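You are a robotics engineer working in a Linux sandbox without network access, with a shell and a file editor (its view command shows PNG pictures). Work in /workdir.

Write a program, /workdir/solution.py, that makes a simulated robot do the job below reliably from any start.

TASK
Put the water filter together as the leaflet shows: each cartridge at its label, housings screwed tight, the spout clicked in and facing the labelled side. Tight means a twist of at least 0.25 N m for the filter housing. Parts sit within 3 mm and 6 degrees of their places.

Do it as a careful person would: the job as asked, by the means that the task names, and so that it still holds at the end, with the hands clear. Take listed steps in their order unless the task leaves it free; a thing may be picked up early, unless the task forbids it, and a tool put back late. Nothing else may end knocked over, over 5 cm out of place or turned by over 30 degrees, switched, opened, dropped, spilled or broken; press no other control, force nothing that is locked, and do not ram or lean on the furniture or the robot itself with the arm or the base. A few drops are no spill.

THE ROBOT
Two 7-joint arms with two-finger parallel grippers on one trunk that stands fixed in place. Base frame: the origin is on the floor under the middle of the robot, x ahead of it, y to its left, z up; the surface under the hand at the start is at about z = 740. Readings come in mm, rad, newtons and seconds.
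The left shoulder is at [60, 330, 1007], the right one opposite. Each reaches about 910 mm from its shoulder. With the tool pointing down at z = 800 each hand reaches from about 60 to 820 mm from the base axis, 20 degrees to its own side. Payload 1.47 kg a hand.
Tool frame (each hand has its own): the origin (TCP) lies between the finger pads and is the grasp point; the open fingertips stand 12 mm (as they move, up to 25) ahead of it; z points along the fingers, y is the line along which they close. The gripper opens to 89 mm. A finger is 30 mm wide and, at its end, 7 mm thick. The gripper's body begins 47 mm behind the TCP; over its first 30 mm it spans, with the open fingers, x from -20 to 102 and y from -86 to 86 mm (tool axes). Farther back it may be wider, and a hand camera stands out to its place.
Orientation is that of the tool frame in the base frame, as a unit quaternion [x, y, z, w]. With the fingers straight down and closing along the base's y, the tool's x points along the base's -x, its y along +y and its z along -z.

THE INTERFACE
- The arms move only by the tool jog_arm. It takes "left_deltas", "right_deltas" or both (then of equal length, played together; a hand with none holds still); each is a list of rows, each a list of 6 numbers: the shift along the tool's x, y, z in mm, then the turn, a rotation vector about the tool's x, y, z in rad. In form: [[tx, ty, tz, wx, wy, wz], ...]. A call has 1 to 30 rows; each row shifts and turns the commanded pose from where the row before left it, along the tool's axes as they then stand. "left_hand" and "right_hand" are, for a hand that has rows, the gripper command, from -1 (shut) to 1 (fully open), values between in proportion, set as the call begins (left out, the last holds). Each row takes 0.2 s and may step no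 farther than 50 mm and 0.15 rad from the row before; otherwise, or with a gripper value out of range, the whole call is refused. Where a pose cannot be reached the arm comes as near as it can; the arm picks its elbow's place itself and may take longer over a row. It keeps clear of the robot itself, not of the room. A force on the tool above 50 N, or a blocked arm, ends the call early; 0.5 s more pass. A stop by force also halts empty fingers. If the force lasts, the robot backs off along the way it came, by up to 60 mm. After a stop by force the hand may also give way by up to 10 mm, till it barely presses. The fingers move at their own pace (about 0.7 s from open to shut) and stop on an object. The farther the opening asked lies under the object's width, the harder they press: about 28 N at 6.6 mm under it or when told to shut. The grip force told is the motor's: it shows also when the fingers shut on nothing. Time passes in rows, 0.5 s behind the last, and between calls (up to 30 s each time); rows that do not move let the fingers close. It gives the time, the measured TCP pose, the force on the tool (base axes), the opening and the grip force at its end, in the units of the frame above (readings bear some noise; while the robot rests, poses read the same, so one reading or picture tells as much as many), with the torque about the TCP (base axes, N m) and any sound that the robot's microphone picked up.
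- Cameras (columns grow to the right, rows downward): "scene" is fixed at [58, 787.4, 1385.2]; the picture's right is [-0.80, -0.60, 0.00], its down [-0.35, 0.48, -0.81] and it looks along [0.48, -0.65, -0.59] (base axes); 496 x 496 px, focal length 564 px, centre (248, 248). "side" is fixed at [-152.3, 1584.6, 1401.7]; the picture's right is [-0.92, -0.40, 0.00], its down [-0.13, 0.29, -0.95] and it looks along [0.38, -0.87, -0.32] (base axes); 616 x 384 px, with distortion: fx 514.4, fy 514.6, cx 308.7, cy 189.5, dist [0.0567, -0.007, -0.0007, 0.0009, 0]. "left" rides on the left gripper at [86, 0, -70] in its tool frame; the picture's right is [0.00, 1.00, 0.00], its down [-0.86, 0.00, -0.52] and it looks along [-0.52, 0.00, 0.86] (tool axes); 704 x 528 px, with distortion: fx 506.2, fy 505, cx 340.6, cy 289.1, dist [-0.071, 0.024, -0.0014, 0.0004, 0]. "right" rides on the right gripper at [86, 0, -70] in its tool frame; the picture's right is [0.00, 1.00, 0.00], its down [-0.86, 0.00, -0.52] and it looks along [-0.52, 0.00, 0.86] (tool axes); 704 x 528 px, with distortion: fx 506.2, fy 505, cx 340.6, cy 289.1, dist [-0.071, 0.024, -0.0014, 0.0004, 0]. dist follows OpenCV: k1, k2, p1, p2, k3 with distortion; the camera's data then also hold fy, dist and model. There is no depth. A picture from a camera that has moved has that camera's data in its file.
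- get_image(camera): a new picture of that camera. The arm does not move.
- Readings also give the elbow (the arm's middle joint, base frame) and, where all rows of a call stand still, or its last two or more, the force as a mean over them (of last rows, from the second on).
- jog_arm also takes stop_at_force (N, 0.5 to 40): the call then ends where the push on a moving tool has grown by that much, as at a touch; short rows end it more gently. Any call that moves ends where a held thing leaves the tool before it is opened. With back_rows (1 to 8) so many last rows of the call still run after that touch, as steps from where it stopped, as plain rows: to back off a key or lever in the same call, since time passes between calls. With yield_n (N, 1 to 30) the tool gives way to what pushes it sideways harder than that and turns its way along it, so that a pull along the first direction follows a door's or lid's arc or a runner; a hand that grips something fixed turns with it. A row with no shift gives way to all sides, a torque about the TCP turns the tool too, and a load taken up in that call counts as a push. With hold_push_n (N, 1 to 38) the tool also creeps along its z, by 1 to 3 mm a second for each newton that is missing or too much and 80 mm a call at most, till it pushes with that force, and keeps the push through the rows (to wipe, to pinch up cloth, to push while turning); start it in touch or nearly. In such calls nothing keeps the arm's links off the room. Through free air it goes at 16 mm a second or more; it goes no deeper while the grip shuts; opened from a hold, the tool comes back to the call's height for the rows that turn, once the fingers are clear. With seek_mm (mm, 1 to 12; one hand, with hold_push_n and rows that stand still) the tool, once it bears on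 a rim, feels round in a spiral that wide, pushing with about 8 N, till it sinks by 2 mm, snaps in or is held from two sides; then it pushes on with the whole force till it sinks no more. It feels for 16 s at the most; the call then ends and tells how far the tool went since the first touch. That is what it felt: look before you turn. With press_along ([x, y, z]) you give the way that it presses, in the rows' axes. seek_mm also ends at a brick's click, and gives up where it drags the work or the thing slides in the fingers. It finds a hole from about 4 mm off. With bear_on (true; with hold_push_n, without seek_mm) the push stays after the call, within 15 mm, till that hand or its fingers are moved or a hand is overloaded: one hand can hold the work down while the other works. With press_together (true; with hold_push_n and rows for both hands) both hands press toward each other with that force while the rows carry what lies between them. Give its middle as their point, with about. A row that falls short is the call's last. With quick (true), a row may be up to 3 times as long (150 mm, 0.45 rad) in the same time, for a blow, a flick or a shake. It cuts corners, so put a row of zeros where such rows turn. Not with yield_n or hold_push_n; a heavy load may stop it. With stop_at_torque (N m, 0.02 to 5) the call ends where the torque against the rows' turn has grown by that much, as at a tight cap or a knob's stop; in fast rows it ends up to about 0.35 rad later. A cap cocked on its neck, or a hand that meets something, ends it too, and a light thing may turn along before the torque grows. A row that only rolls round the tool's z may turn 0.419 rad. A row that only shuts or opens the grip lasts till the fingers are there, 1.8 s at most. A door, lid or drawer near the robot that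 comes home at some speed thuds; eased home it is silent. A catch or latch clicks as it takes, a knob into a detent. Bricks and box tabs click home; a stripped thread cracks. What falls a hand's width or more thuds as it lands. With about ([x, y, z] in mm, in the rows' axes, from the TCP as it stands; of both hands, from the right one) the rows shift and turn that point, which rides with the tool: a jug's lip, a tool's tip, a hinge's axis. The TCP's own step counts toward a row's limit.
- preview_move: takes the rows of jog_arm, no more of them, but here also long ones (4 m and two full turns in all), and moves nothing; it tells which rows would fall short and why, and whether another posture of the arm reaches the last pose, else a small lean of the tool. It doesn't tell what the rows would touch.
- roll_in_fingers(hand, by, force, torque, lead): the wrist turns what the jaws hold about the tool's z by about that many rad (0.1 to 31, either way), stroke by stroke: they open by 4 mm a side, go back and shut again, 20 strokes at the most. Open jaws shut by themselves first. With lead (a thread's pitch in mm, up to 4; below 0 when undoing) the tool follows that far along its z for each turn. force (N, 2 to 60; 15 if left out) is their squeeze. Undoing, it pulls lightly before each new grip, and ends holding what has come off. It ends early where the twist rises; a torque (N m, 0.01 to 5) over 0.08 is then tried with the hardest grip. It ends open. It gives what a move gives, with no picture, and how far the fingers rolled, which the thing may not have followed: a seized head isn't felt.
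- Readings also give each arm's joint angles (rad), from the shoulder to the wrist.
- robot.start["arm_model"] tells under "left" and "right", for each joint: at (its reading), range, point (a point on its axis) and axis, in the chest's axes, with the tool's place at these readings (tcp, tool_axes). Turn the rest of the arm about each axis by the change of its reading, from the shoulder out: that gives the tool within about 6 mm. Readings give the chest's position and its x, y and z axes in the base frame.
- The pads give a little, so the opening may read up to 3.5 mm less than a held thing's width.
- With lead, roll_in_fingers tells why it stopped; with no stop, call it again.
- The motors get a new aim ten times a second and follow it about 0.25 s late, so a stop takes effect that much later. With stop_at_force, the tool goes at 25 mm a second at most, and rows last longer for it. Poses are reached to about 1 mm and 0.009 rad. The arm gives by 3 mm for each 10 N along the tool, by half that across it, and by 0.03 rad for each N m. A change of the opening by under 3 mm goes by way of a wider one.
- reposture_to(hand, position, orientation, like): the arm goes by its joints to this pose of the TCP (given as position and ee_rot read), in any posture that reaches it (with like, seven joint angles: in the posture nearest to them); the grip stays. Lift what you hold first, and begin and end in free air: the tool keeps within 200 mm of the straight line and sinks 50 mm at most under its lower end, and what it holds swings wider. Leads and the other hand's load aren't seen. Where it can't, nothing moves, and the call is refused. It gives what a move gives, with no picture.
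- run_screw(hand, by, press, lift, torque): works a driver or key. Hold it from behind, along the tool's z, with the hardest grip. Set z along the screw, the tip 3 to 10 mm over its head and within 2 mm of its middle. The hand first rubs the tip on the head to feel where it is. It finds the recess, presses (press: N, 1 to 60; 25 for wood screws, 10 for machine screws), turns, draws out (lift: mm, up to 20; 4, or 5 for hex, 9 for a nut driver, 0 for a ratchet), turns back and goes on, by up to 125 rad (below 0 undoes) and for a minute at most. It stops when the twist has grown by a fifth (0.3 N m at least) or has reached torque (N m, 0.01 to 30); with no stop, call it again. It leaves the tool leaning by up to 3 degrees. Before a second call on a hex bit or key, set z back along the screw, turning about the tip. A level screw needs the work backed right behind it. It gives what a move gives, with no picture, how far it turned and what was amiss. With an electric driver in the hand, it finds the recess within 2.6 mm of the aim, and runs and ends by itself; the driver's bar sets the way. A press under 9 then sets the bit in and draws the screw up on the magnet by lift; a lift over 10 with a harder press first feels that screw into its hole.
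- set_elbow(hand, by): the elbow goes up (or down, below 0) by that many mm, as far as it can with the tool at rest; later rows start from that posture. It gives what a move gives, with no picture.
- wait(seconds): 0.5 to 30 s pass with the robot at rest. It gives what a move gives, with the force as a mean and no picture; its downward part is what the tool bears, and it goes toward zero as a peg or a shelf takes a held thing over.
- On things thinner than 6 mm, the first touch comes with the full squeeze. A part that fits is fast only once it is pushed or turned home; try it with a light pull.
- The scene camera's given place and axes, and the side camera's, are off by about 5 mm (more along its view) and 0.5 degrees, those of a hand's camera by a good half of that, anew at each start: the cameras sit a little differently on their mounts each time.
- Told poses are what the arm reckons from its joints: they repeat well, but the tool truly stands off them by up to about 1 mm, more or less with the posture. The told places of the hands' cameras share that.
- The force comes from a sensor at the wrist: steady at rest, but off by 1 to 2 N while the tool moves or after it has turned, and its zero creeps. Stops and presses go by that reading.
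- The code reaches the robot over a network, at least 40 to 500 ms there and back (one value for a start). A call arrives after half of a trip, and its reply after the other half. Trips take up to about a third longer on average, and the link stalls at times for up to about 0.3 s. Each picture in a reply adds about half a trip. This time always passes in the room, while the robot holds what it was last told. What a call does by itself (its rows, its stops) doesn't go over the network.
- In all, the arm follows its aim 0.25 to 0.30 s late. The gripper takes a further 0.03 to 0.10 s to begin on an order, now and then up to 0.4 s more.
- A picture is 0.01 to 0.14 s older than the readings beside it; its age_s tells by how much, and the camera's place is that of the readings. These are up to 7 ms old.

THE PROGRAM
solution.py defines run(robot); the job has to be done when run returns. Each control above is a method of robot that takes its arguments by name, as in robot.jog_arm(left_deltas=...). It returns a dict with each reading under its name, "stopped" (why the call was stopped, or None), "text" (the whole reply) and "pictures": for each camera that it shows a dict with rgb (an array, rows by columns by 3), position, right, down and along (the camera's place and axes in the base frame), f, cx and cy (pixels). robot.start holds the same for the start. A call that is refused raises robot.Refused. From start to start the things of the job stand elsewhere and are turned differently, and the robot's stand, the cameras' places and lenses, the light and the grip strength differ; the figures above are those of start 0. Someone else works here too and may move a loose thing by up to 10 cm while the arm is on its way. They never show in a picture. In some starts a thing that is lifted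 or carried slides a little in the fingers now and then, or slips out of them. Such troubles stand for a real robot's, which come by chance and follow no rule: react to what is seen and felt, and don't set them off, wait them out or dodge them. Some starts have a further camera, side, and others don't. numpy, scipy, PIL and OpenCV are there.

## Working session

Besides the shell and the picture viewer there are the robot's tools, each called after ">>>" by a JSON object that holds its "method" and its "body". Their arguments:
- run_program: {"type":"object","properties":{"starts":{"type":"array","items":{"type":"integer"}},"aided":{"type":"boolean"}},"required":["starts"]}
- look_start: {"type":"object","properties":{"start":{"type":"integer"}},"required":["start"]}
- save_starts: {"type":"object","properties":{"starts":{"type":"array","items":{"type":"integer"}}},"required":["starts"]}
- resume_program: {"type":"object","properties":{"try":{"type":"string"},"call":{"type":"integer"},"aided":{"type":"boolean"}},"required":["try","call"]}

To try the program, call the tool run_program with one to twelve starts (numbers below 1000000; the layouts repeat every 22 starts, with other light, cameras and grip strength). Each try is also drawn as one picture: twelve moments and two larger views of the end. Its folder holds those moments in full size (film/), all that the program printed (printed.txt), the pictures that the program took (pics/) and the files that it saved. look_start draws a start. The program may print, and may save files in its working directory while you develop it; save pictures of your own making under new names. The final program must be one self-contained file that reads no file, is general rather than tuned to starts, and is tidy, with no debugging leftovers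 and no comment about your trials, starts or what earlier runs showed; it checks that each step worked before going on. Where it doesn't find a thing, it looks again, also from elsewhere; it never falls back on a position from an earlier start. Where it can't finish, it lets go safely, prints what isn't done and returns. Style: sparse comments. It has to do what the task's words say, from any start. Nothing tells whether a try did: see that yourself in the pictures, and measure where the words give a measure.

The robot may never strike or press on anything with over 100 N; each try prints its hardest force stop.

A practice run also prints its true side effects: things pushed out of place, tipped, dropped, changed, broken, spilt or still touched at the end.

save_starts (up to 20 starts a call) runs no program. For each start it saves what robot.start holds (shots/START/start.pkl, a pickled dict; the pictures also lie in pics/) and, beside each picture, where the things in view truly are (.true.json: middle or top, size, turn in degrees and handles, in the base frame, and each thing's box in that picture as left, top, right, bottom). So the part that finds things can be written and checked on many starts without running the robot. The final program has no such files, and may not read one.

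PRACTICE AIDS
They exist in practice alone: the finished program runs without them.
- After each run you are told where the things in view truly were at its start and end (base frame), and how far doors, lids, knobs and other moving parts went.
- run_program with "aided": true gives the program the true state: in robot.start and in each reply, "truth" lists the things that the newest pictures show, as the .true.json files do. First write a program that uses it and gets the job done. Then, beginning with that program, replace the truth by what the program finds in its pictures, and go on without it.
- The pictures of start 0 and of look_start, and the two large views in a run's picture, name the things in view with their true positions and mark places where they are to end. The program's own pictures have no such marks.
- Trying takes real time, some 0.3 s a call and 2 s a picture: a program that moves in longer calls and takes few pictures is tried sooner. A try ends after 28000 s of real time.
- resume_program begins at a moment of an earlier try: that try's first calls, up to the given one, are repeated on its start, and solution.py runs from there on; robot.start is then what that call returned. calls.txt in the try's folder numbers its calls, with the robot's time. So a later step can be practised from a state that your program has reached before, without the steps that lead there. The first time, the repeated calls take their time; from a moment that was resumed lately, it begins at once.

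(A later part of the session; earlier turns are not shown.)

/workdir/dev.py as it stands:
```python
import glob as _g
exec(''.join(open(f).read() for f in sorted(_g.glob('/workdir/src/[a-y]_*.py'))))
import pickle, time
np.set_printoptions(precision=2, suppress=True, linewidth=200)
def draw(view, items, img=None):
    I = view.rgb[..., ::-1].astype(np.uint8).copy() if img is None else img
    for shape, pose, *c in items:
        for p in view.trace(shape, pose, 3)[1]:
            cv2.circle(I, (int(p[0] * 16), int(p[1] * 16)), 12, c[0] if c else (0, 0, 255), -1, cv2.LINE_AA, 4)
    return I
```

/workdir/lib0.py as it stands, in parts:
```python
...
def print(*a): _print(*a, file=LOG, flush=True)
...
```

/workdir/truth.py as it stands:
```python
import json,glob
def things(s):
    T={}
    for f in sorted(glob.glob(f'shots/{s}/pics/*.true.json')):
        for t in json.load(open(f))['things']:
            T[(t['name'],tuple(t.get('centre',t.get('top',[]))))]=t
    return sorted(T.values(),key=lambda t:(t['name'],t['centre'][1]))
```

>>> {"method": "run_program", "body": {"starts": [6,13,19,20,21,1], "aided": true}}

```text
start 6: the program ran to its end; ended at 28 s after 19 calls; force stops 0; side effects: none; picture: runs/007_start6/film.png
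truly, at the start (base frame, mm): housing seal middle [718.0, 165.0, 758.0], turned -90.0 degrees; sediment cartridge middle [366.0, 362.0, 760.0], turned 89.0 degrees; cartridge bung middle [647.0, 445.0, 763.0], turned 179.0 degrees; housing seal middle [718.0, 65.0, 758.0], turned -90.0 degrees; carbon cartridge middle [350.0, 432.0, 792.0], turned -77.0 degrees; cartridge bung middle [349.0, 73.0, 755.0], turned -46.0 degrees; housing seal middle [718.0, -35.0, 758.0], turned -90.0 degrees; mineral cartridge middle [595.0, 293.0, 800.0], turned -141.0 degrees; cartridge bung middle [535.0, 467.0, 763.0], turned 76.0 degrees; filter housing middle [497.0, -236.0, 820.0], turned 89.0 degrees; filter housing middle [625.0, -293.0, 820.0], turned -172.0 degrees; filter housing middle [643.0, -165.0, 820.0], turned -90.0 degrees; filter spout middle [710.0, -248.0, 852.0], turned -160.0 degrees; filter base middle [593.0, 65.0, 783.0], turned -90.0 degrees; prep board middle [613.0, 65.0, 757.0], turned -90.0 degrees
truly, at the end (base frame, mm): housing seal middle [718.0, 165.0, 758.0], turned -90.0 degrees; sediment cartridge middle [366.0, 362.0, 760.0], turned 89.0 degrees; cartridge bung middle [647.0, 445.0, 763.0], turned 179.0 degrees; housing seal middle [718.0, 65.0, 758.0], turned -90.0 degrees; carbon cartridge middle [350.0, 432.0, 792.0], turned -77.0 degrees; cartridge bung middle [349.0, 73.0, 755.0], turned -46.0 degrees; housing seal middle [718.0, -35.0, 758.0], turned -90.0 degrees; mineral cartridge middle [595.0, 293.0, 800.0], turned -141.0 degrees; cartridge bung middle [535.0, 467.0, 763.0], turned 76.0 degrees; filter housing middle [497.0, -236.0, 820.0], turned 89.0 degrees; filter housing middle [625.0, -293.0, 820.0], turned -172.0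 degrees; filter housing middle [643.0, -165.0, 820.0], turned -90.0 degrees; filter spout middle [710.0, -248.0, 852.0], turned -160.0 degrees

start 13: the program ran to its end; ended at 22 s after 19 calls; force stops 0; side effects: none; picture: runs/007_start13/film.png
truly, at the start (base frame, mm): housing seal middle [718.0, 115.0, 758.0], turned -90.0 degrees; sediment cartridge middle [526.0, 399.0, 800.0], turned -25.0 degrees; cartridge bung middle [651.0, 355.0, 763.0], turned 72.0 degrees; housing seal middle [718.0, 15.0, 758.0], turned -90.0 degrees; carbon cartridge middle [484.0, 520.0, 792.0], turned 133.0 degrees; cartridge bung middle [708.0, 242.0, 763.0], turned -123.0 degrees; housing seal middle [718.0, -85.0, 758.0], turned -90.0 degrees; mineral cartridge middle [478.0, 230.0, 800.0], turned 135.0 degrees; cartridge bung middle [440.0, 326.0, 756.0], turned -16.0 degrees; filter housing middle [494.0, -208.0, 820.0], turned -11.0 degrees; filter housing middle [557.0, -364.0, 820.0], turned 79.0 degrees; filter housing middle [618.0, -220.0, 820.0], turned -5.0 degrees; filter spout middle [710.0, -298.0, 852.0], turned -160.0 degrees; filter base middle [593.0, 15.0, 783.0], turned -90.0 degrees; prep board middle [613.0, 15.0, 757.0], turned -90.0 degrees
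truly, at the end (base frame, mm): housing seal middle [718.0, 115.0, 758.0], turned -90.0 degrees; sediment cartridge middle [526.0, 399.0, 800.0], turned -25.0 degrees; cartridge bung middle [651.0, 355.0, 763.0], turned 72.0 degrees; housing seal middle [718.0, 15.0, 758.0], turned -90.0 degrees; carbon cartridge middle [484.0, 520.0, 792.0], turned 133.0 degrees; cartridge bung middle [708.0, 242.0, 763.0], turned -123.0 degrees; housing seal middle [718.0, -85.0, 758.0], turned -90.0 degrees; mineral cartridge middle [478.0, 230.0, 800.0], turned 135.0 degrees; cartridge bung middle [440.0, 326.0, 756.0], turned -16.0 degrees; filter housing middle [494.0, -208.0, 820.0], turned -11.0 degrees; filter housing middle [557.0, -364.0, 820.0], turned 79.0 degrees; filter housing middle [618.0, -220.0, 820.0], turned -5.0 degrees; filter spout middle [710.0, -298.0, 852.0], turned -160.0 degrees

start 19: the program ran to its end; ended at 24 s after 19 calls; force stops 0; side effects: none; picture: runs/007_start19/film.png
truly, at the start (base frame, mm): housing seal middle [718.0, 165.0, 758.0], turned -90.0 degrees; sediment cartridge middle [366.0, 326.0, 760.0], turned -99.0 degrees; cartridge bung middle [463.0, 380.0, 763.0], turned 98.0 degrees; housing seal middle [718.0, 65.0, 758.0], turned -90.0 degrees; carbon cartridge middle [465.0, 464.0, 800.0], turned -30.0 degrees; cartridge bung middle [576.0, 470.0, 763.0], turned 119.0 degrees; housing seal middle [718.0, -35.0, 758.0], turned -90.0 degrees; mineral cartridge middle [495.0, 178.0, 800.0], turned 30.0 degrees; cartridge bung middle [697.0, 440.0, 763.0], turned -34.0 degrees; filter housing middle [527.0, -198.0, 820.0], turned 56.0 degrees; filter housing middle [613.0, -294.0, 820.0],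 turned 104.0 degrees; filter housing middle [643.0, -165.0, 820.0], turned -90.0 degrees; filter spout middle [710.0, -248.0, 852.0], turned -160.0 degrees; filter base middle [593.0, 65.0, 783.0], turned -90.0 degrees; prep board middle [613.0, 65.0, 757.0], turned -90.0 degrees
truly, at the end (base frame, mm): housing seal middle [718.0, 165.0, 758.0], turned -90.0 degrees; sediment cartridge middle [366.0, 326.0, 760.0], turned -99.0 degrees; cartridge bung middle [463.0, 380.0, 763.0], turned 98.0 degrees; housing seal middle [718.0, 65.0, 758.0], turned -90.0 degrees; carbon cartridge middle [465.0, 464.0, 800.0], turned -30.0 degrees; cartridge bung middle [576.0, 470.0, 763.0], turned 119.0 degrees; housing seal middle [718.0, -35.0, 758.0], turned -90.0 degrees; mineral cartridge middle [495.0, 178.0, 800.0], turned 30.0 degrees; cartridge bung middle [697.0, 440.0, 763.0], turned -34.0 degrees; filter housing middle [527.0, -198.0, 820.0], turned 56.0 degrees; filter housing middle [613.0, -294.0, 820.0], turned 104.0 degrees; filter housing middle [643.0, -165.0, 820.0], turned -90.0 degrees; filter spout middle [710.0, -248.0, 852.0], turned -160.0 degrees

start 20: the program crashed; ended at 4 s after 2 calls; force stops 0; side effects: none; picture: runs/007_start20/film.png
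truly, at the start (base frame, mm): housing seal middle [718.0, 215.0, 758.0], turned -90.0 degrees; sediment cartridge middle [364.0, 414.0, 792.0], turned -129.0 degrees; cartridge bung middle [553.0, 527.0, 763.0], turned 155.0 degrees; housing seal middle [718.0, 115.0, 758.0], turned -90.0 degrees; carbon cartridge middle [443.0, 604.0, 792.0], turned 87.0 degrees; cartridge bung middle [571.0, 439.0, 763.0], turned -18.0 degrees; housing seal middle [718.0, 15.0, 758.0], turned -90.0 degrees; mineral cartridge middle [397.0, 322.0, 792.0], turned -73.0 degrees; cartridge bung middle [627.0, 649.0, 755.0], turned 13.0 degrees; filter housing middle [463.0, -82.0, 820.0], turned 156.0 degrees; filter housing middle [621.0, -213.0, 820.0], turned 38.0 degrees; filter housing middle [643.0, -115.0, 820.0], turned -90.0 degrees; filter spout middle [710.0, -198.0, 852.0], turned -160.0 degrees; filter base middle [593.0, 115.0, 783.0], turned -90.0 degrees; prep board middle [613.0, 115.0, 757.0], turned -90.0 degrees
truly, at the end (base frame, mm): housing seal middle [718.0, 215.0, 758.0], turned -90.0 degrees; sediment cartridge middle [364.0, 414.0, 792.0], turned -129.0 degrees; cartridge bung middle [553.0, 527.0, 763.0], turned 155.0 degrees; housing seal middle [718.0, 115.0, 758.0], turned -90.0 degrees; carbon cartridge middle [443.0, 604.0, 792.0], turned 87.0 degrees; cartridge bung middle [571.0, 439.0, 763.0], turned -18.0 degrees; housing seal middle [718.0, 15.0, 758.0], turned -90.0 degrees; mineral cartridge middle [397.0, 322.0, 792.0], turned -73.0 degrees; cartridge bung middle [627.0, 649.0, 755.0], turned 13.0 degrees; filter housing middle [463.0, -82.0, 820.0], turned 156.0 degrees; filter housing middle [621.0, -213.0, 820.0], turned 38.0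 degrees; filter housing middle [643.0, -115.0, 820.0], turned -90.0 degrees; filter spout middle [710.0, -198.0, 852.0], turned -160.0 degrees; filter base middle [593.0, 115.0, 783.0], turned -90.0 degrees
Traceback (most recent call last):
  File "solution.py", line 761, in run
    a.move(park(a))
    ~~~~~~^^^^^^^^^
  File "solution.py", line 628, in move
    raise Setback(f"the {self.name} arm did not get where it was sent ({stopped or 'out of reach'})")
<run_path>.Setback: the right arm did not get where it was sent (stopped in row 4 (right hand): the arm was blocked (forearm on something outside); the commanded pose is now the measured one)

start 21: the program crashed; ended at 4 s after 2 calls; force stops 0; side effects: none; picture: runs/007_start21/film.png
truly, at the start (base frame, mm): housing seal middle [718.0, 265.0, 758.0], turned -90.0 degrees; sediment cartridge middle [587.0, 497.0, 800.0], turned -32.0 degrees; cartridge bung middle [595.0, 592.0, 763.0], turned 115.0 degrees; housing seal middle [718.0, 165.0, 758.0], turned -90.0 degrees; carbon cartridge middle [527.0, 681.0, 792.0], turned 60.0 degrees; cartridge bung middle [360.0, 266.0, 755.0], turned 55.0 degrees; housing seal middle [718.0, 65.0, 758.0], turned -90.0 degrees; mineral cartridge middle [374.0, 411.0, 760.0], turned -92.0 degrees; cartridge bung middle [527.0, 526.0, 763.0], turned -180.0 degrees; filter housing middle [536.0, -93.0, 820.0], turned -91.0 degrees; filter housing middle [618.0, -177.0, 820.0], turned -110.0 degrees; filter housing middle [643.0, -65.0, 820.0], turned -90.0 degrees; filter spout middle [710.0, -148.0, 852.0], turned -160.0 degrees; filter base middle [593.0, 165.0, 783.0], turned -90.0 degrees; prep board middle [613.0, 165.0, 757.0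], turned -90.0 degrees
truly, at the end (base frame, mm): housing seal middle [718.0, 265.0, 758.0], turned -90.0 degrees; sediment cartridge middle [587.0, 497.0, 800.0], turned -32.0 degrees; cartridge bung middle [595.0, 592.0, 763.0], turned 115.0 degrees; housing seal middle [718.0, 165.0, 758.0], turned -90.0 degrees; carbon cartridge middle [527.0, 681.0, 792.0], turned 60.0 degrees; cartridge bung middle [360.0, 266.0, 755.0], turned 55.0 degrees; housing seal middle [718.0, 65.0, 758.0], turned -90.0 degrees; mineral cartridge middle [374.0, 411.0, 760.0], turned -92.0 degrees; cartridge bung middle [527.0, 526.0, 763.0], turned -180.0 degrees; filter housing middle [536.0, -93.0, 820.0], turned -91.0 degrees; filter housing middle [618.0, -177.0, 820.0], turned -110.0 degrees; filter housing middle [643.0, -65.0, 820.0], turned -90.0 degrees; filter spout middle [710.0, -148.0, 852.0], turned -160.0 degrees; filter base middle [593.0, 165.0, 783.0], turned -90.0 degrees; prep board middle [613.0, 165.0, 757.0], turned -90.0 degrees
Traceback (most recent call last):
  File "solution.py", line 761, in run
    a.move(park(a))
    ~~~~~~^^^^^^^^^
  File "solution.py", line 628, in move
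    raise Setback(f"the {self.name} arm did not get where it was sent ({stopped or 'out of reach'})")
<run_path>.Setback: the right arm did not get where it was sent (stopped in row 3 (right hand): the arm was blocked (forearm on something outside); the commanded pose is now the measured one)

start 1: the program ran to its end; ended at 23 s after 19 calls; force stops 0; side effects: none; picture: runs/007_start1/film.png
truly, at the start (base frame, mm): housing seal middle [718.0, 165.0, 758.0], turned -90.0 degrees; sediment cartridge middle [341.0, 369.0, 792.0], turned 127.0 degrees; cartridge bung middle [501.0, 1.0, 763.0], turned 98.0 degrees; housing seal middle [718.0, 65.0, 758.0], turned -90.0 degrees; carbon cartridge middle [348.0, 483.0, 792.0], turned 168.0 degrees; cartridge bung middle [642.0, 535.0, 755.0], turned 130.0 degrees; housing seal middle [718.0, -35.0, 758.0], turned -90.0 degrees; mineral cartridge middle [298.0, 150.0, 792.0], turned -135.0 degrees; cartridge bung middle [629.0, 377.0, 763.0], turned 82.0 degrees; filter housing middle [373.0, -217.0, 770.0], turned -89.0 degrees; filter housing middle [581.0, -296.0, 820.0], turned -170.0 degrees; filter housing middle [601.0, -173.0, 820.0], turned -15.0 degrees; filter spout middle [710.0, -248.0, 852.0], turned -160.0 degrees; filter base middle [593.0, 65.0, 783.0], turned -90.0 degrees; prep board middle [613.0, 65.0, 757.0], turned -90.0 degrees
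truly, at the end (base frame, mm): housing seal middle [718.0, 165.0, 758.0], turned -90.0 degrees; sediment cartridge middle [341.0, 369.0, 792.0], turned 127.0 degrees; cartridge bung middle [501.0, 1.0, 763.0], turned 98.0 degrees; housing seal middle [718.0, 65.0, 758.0], turned -90.0 degrees; carbon cartridge middle [348.0, 483.0, 792.0], turned 168.0 degrees; cartridge bung middle [642.0, 535.0, 755.0], turned 130.0 degrees; housing seal middle [718.0, -35.0, 758.0], turned -90.0 degrees; mineral cartridge middle [298.0, 150.0, 792.0], turned -135.0 degrees; cartridge bung middle [629.0, 377.0, 763.0], turned 82.0 degrees; filter housing middle [373.0, -217.0, 770.0], turned -89.0 degrees; filter housing middle [581.0, -296.0, 820.0], turned -170.0 degrees; filter housing middle [601.0, -173.0, 820.0], turned -15.0 degrees; filter spout middle [710.0, -248.0, 852.0], turned -160.0 degrees
```

```bash
cd /workdir; ls runs; cat runs/*_start6/log.txt | sed -E 's/([0-9]\.[0-9]{2})[0-9]*/\1/g; s/  */ /g; s/array//g' | cut -c1-700; stat -c '%y %n' runs/*/survey.pkl | cut -c12-19,36-
```

```text
003_start0
004_start14
005_start2
006_start2
007_start1
007_start13
007_start19
007_start20
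007_start21
007_start6
left -2.39 (([ 394.79, 141.77, 1343.28]), ([ 90.71 , 312.72, 1302.60]), np.float64(-2.45)) [101.0, 329.0, 1301.9] [ 0.11 -0.38 -0.74] [-0.17 -0.27 -1.29]
left -1.98 (([ 435.70, 344.08, 1338.67]), ([ 86.51, 330.99 , 1303.51]), np.float64(-2.14)) [88.1, 383.0, 1299.0] [-0.01 0.23 -1.19] [-0.01 0.23 -1.35]
left -1.89 (([ 430.78, 494.34 , 1336.07]), ([ 111.47 , 352.81, 1299.32]), np.float64(-2.00)) [98.1, 388.1, 1297.1] [-0.50 0.01 -1.32] [-0.10 -0.14 -1.34]
right 2.31 (([ 402.48, -25.54, 1341.68]), ([ 143.71, -255.57, 1282.82]), np.float64(2.23)) [129.0, -236.9, 1280.9] [-0.53 0.39 0.56] [-0.87 0.08 0.72]
right 1.83 (([ 435.40, -235.61, 1334.96]), ([ 96.27, -320.87, 1302.34]), np.float64(1.86)) [98.9, -332.0, 1302.1] [-0.26 -0.82 0.12] [-0.26 -0.82 0.43]
right 1.46 (([ 423.72, -324.69, 1329.84]), ([ 73.48, -329.80, 1304.39 ]), np.float64(1.58)) [76.0, -372.0, 1300.9] [-0.63 -0.31 -0.02] [-0.17 -0.23 0.41 ]
{'stopped': None, 'text': 'every row is in reach', 'every row is in reach': '', 'pictures': {}}
{'stopped': None, 'text': 'left hand would fall short: row 2 (row 2: the arm is stretched; short by 178.0 mm and 0.10 rad; no clear posture reaches the last pose from here)', 'left hand would fall short': 'row 2 (row 2: the arm is stretched; short by 178.0 mm and 0.10 rad; no clear posture reaches the last pose from here)', 'pictures': {}}
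{'stopped': None, 'text': 'every row is in reach', 'every row is in reach': '', 'pictures': {}}
04:06:11 runs/007_start1/survey.pkl
04:06:10 runs/007_start13/survey.pkl
04:06:33 runs/007_start19/survey.pkl
04:06:11 runs/007_start6/survey.pkl
```

```bash
cd /workdir
cat > tmp/a.py <<'E'
from dev import *
from truth import things
for i in list(range(22))+[25,26]:
    s=pickle.load(open(f'shots/{i}/start.pkl','rb')); by=[t for t in things(i) if t['name']=='filter base'][0]['centre'][1]
    print(i,int(by),np.round(s['right_position']).astype(int),np.round(s['right_elbow']).astype(int),s['right_joint angles'][2],'L',np.round(s['left_elbow']).astype(int))
E
./py tmp/a.py | sed 's/  */ /g'; python3 -c "
import cv2
I=cv2.imread('runs/007_start21/film.png'); print(I.shape); h=I.shape[0]
cv2.imwrite('tmp/m.png',cv2.resize(I,None,fx=1100/I.shape[1],fy=1100/I.shape[1],interpolation=cv2.INTER_AREA))"
```

```text
0 115 [ 430 -170 1068] [ 87 -423 1288] -0.84 L [ 45 388 1299]
1 65 [ 356 -164 1091] [ 33 -434 1284] -0.436 L [ 40 407 1294]
2 15 [ 423 -187 1082] [ 83 -441 1282] -0.817 L [ 76 320 1304]
3 165 [ 372 -124 1071] [ 26 -374 1299] -0.147 L [ 35 200 1274]
4 115 [ 355 -164 1097] [ 21 -423 1287] -0.353 L [ 96 476 1264]
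5 65 [ 358 -159 1120] [ 39 -428 1287] -0.44 L [ 38 382 1299]
6 65 [ 404 -227 1073] [ 42 -449 1279] -0.649 L [ 82 428 1287]
7 -35 [ 384 -258 1063] [ 43 -505 1247] -0.726 L [ 39 380 1300]
8 65 [ 423 -187 1068] [ 84 -444 1281] -0.831 L [ 34 419 1290]
9 65 [ 421 -192 1067] [ 81 -449 1279] -0.822 L [ 76 331 1304]
10 15 [ 394 -243 1098] [ 58 -489 1259] -0.728 L [ 110 302 1299]
11 -35 [ 394 -241 1093] [ 59 -488 1259] -0.733 L [ 39 344 1304]
12 65 [ 401 -230 1108] [ 63 -473 1268] -0.731 L [ 24 377 1299]
13 15 [ 387 -254 1100] [ 52 -498 1253] -0.71 L [ 82 372 1301]
14 65 [ 364 -146 1088] [ 33 -412 1292] -0.37 L [ 34 422 1289]
15 65 [ 364 -145 1127] [ 43 -412 1293] -0.419 L [ 38 383 1299]
16 65 [ 396 -241 1088] [ 42 -469 1270] -0.67 L [ 34 359 1302]
17 65 [ 362 -150 1134] [ 32 -404 1294] -0.33 L [ 27 378 1299]
18 115 [ 378 -100 1102] [ 43 -359 1303] -0.152 L [ 80 493 1255]
19 65 [ 337 -200 1131] [ 22 -462 1271] -0.436 L [ 32 358 1302]
20 115 [ 440 -146 1063] [ 92 -394 1296] -0.852 L [ 45 429 1287]
21 165 [ 438 -151 1032] [ 69 -366 1302] -0.52 L [ 107 528 1224]
25 165 [ 361 -151 1082] [ -6 -365 1295] 0.026 L [ 23 466 1269]
26 115 [ 379 -99 1095] [ 49 -366 1302] -0.25 L [ 67 421 1290]
(1000, 1280, 3)
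```

View /workdir/tmp/m.png

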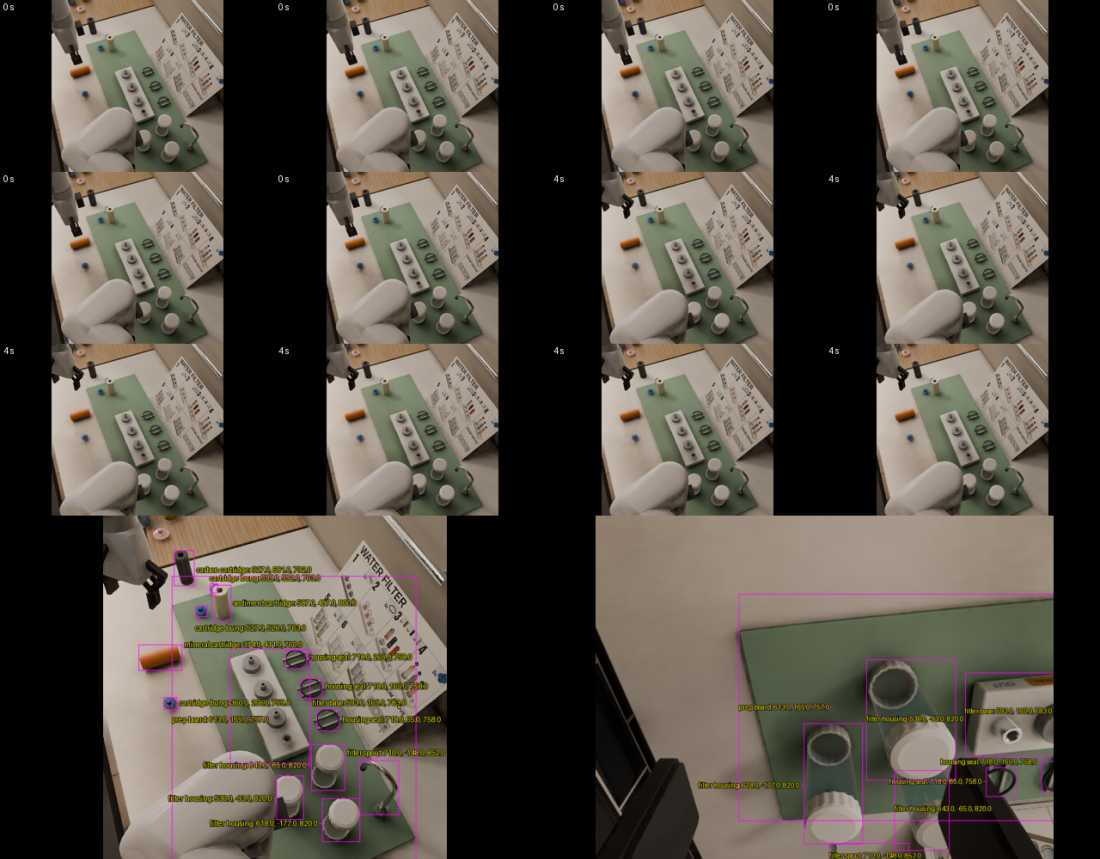

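```bash
cd /workdir && ls && wc -l src/* && cat src/a_base.py src/b_shapes.py
```

```text
cal0.py
dev.py
e1.py
e2.py
e3.py
e4.py
e5.py
lib0.py
meas.py
montage.py
pics
py
runs
shots
solution.py
src
start0
tmp
truth.py
   59 src/a_base.py
  113 src/b_shapes.py
  235 src/c_vision.py
   71 src/d_kinds.py
  168 src/e_arm.py
  106 src/f_scene.py
  752 total
"""Assembles the water filter: seals, cartridges, bungs, housings, spout. Lengths are in mm."""
from dataclasses import dataclass
from functools import cache, cached_property
from itertools import product

import cv2
import numpy as np
from numpy.linalg import inv, norm
from scipy.ndimage import gaussian_filter1d, maximum_filter1d
from scipy.spatial import KDTree
from scipy.spatial.transform import Rotation

X, Y, Z = np.eye(3)
DEG = np.pi / 180
HANDS = ("left", "right")


class Setback(Exception):
    """A step did not work out and may be tried again."""


def unit(v):
    return v / np.maximum(norm(v, axis=-1, keepdims=True), 1e-9)


def shift(v):
    pose = np.eye(4)
    pose[:3, 3] = v
    return pose


def turn(rotvec, about=np.zeros(3)):
    pose = np.eye(4)
    pose[:3, :3] = Rotation.from_rotvec(rotvec).as_matrix()
    pose[:3, 3] = about - pose[:3, :3] @ about
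    return pose


def apply(pose, points):
    return np.asarray(points) @ pose[:3, :3].T + pose[:3, 3]


def rotvec_of(pose):
    return Rotation.from_matrix(pose[:3, :3]).as_rotvec()


def heading(v):
    return np.arctan2(v[1], v[0])


def lattice(*axes):
    return np.stack(np.meshgrid(*axes, indexing="ij"), -1).reshape(-1, len(axes)).astype(float)


def ring(count):
    angle = np.linspace(0, 2 * np.pi, count, endpoint=False)
    return np.c_[np.cos(angle), np.sin(angle), 0 * angle]


# ---------------------------------------------------------------- shapes


class Shape:
    """A rigid thing, made of pieces in its own frame (origin under its foot, z up).

    drums and sleeves (see-through) are (x, radius, low, high), rims are (x, radius, height),
    tubes are (centre line, radius), and a slab is (half length, half width, height).
    """

    def __init__(self, drums=(), sleeves=(), rims=(), tubes=(), slab=None):
        self.drums, self.sleeves, self.rims = list(drums), list(sleeves), list(rims)
        self.tubes, self.slab = list(tubes), slab

    def joined(self, other, x, z):
        def moved(pieces):
            return [(p[0] + x, p[1], *np.add(p[2:], z)) for p in pieces]

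        tubes = [(line + (x, 0, z), r) for line, r in other.tubes]
        return Shape(self.drums + moved(other.drums), self.sleeves + moved(other.sleeves),
                     self.rims + moved(other.rims), self.tubes + tubes, self.slab)

    def outline(self, eye, spacing):
        """Points and tangents of the edges that show from eye."""
        points, tangents = [], []

        def add_line(a, b):
            count = max(2, int(norm(b - a) / spacing))
            points.append(a + np.outer(np.arange(0.5, count) / count, b - a))
            tangents.append(np.tile(unit(b - a), (count, 1)))

        rims = list(self.rims)
        for x, r, low, high in self.drums + self.sleeves:
            towards = (eye - x * X) * (1, 1, 0)
            cos = r / max(norm(towards), 1e-6)
            for side in (1, -1) if cos < 0.9 else ():
                edge = x * X + r * unit(cos * towards + side * np.sqrt(1 - cos**2) * np.cross(Z, towards))
                add_line(edge + low * Z, edge + high * Z)
        for x, r, low, high in self.drums:
            rims += [(x, r, low), (x, r, high)]
        for x, r, z in rims:
            spokes = ring(max(10, int(2 * np.pi * r / spacing)))
            points.append(spokes * r + (x, 0, z))
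            tangents.append(np.cross(Z, spokes))
        for line, r in self.tubes:
            along = unit(np.gradient(line, axis=0))[::int(spacing)]
            line = line[::int(spacing)]
            across = r * unit(np.cross(along, line - eye))
            points += [line + across, line - across]
            tangents += [along, along]
        if self.slab:
            corners = np.array([(1, 1, 1), (-1, 1, 1), (-1, -1, 1), (1, -1, 1)]) * self.slab - 0.7 * Z
            for i in range(4):
                add_line(corners[i - 1], corners[i])
        points, tangents = np.vstack(points), np.vstack(tangents)
        shown = ~self.hides(points, eye)
        return points[shown], tangents[shown]

    def hides(self, points, eye, grow=-0.2):
        hidden = np.zeros(len(points), bool)
        ray = eye - points + 1e-6
        for x, r, low, high in self.drums:
            start = points[:, :2] - (x, 0)
            ends = (np.array([[low - grow], [high + grow]]) - points[:, 2]) / ray[:, 2]
            first, last = ends.min(0).clip(0, 1), ends.max(0).clip(0, 1)
            t = (-(start * ray[:, :2]).sum(1) / (ray[:, :2] ** 2).sum(1)).clip(first, last)
            hidden |= (last > first) & (norm(start + t[:, None] * ray[:, :2], axis=1) < r + grow)
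        return hidden

    def distance(self, points):
        """Signed distance of points from the surface."""
        def outside(excess):
            return norm(excess.clip(0), axis=1) + excess.max(1).clip(None, 0)

        found = [outside(np.c_[norm(points[:, :2] - (x, 0), axis=1) - r,
                               np.maximum(low - points[:, 2], points[:, 2] - high)])
                 for x, r, low, high in self.drums + self.sleeves]
        found += [norm(points[:, None] - line[::5], axis=2).min(1) - r for line, r in self.tubes]
        if self.slab:
            found.append(outside(np.c_[abs(points[:, :2]), points[:, 2]] - self.slab))
        return np.min(found, 0)

    @cached_property
    def pieces(self):
        """Surface points, in groups that are each about convex."""
        turned = [np.vstack([ring(24) * r + (x, 0, z) for z in np.linspace(low, high, 2 + int((high - low) / 25))])
                  for x, r, low, high in self.drums + self.sleeves]
        return turned + [np.vstack([line[i:i + 11:5] + r * d for d in (X, -X, Y, -Y, Z, -Z)])
                         for line, r in self.tubes for i in range(0, len(line), 10)]

    @cached_property
    def skin(self):
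        return np.vstack(self.pieces)


def spout_line():
    bend = np.linspace(0, np.pi, 118)
    return np.vstack([np.outer(np.arange(58, 158), Z),
                      np.c_[37.5 * (1 - np.cos(bend)), 0 * bend, 158 + 37.5 * np.sin(bend)],
                      np.outer(np.arange(157, 146, -1), Z) + 75 * X])


BOSSES, SOCKET = (-110, -25, 60), 125
BOARD = Shape(slab=(430, 160, 8))
BASE = Shape(drums=[d for x in BOSSES for d in ((x, 24.6, 32, 49.5), (x, 8, 49.5, 66))] + [(SOCKET, 12, 32, 55.5)],
             rims=[(x, r, 70) for x in BOSSES for r in (3.9, 6)], slab=(155, 48, 32))
SEAL = Shape(tubes=[(27 * ring(170) + 2 * Z, 2)])
CARTRIDGE = Shape(drums=[(0, 20.8, 0.3, 104.7)], rims=[(0, 9.4, 0), (0, 9.4, 105)])
BUNG = Shape(drums=[(0, 7.7, 1, 12), (0, 16.9, 12, 16), (0, 6.9, 16, 29.6)])
HOUSING = Shape(drums=[(0, 29.2, 0, 18), (0, 29.1, 122, 141)], sleeves=[(0, 28.3, 18, 122)])
SPOUT = Shape(drums=[(0, 5.5, 0, 22), (0, 10, 22, 50), (75, 6.5, 134, 146)], tubes=[(spout_line(), 5.5)])
```

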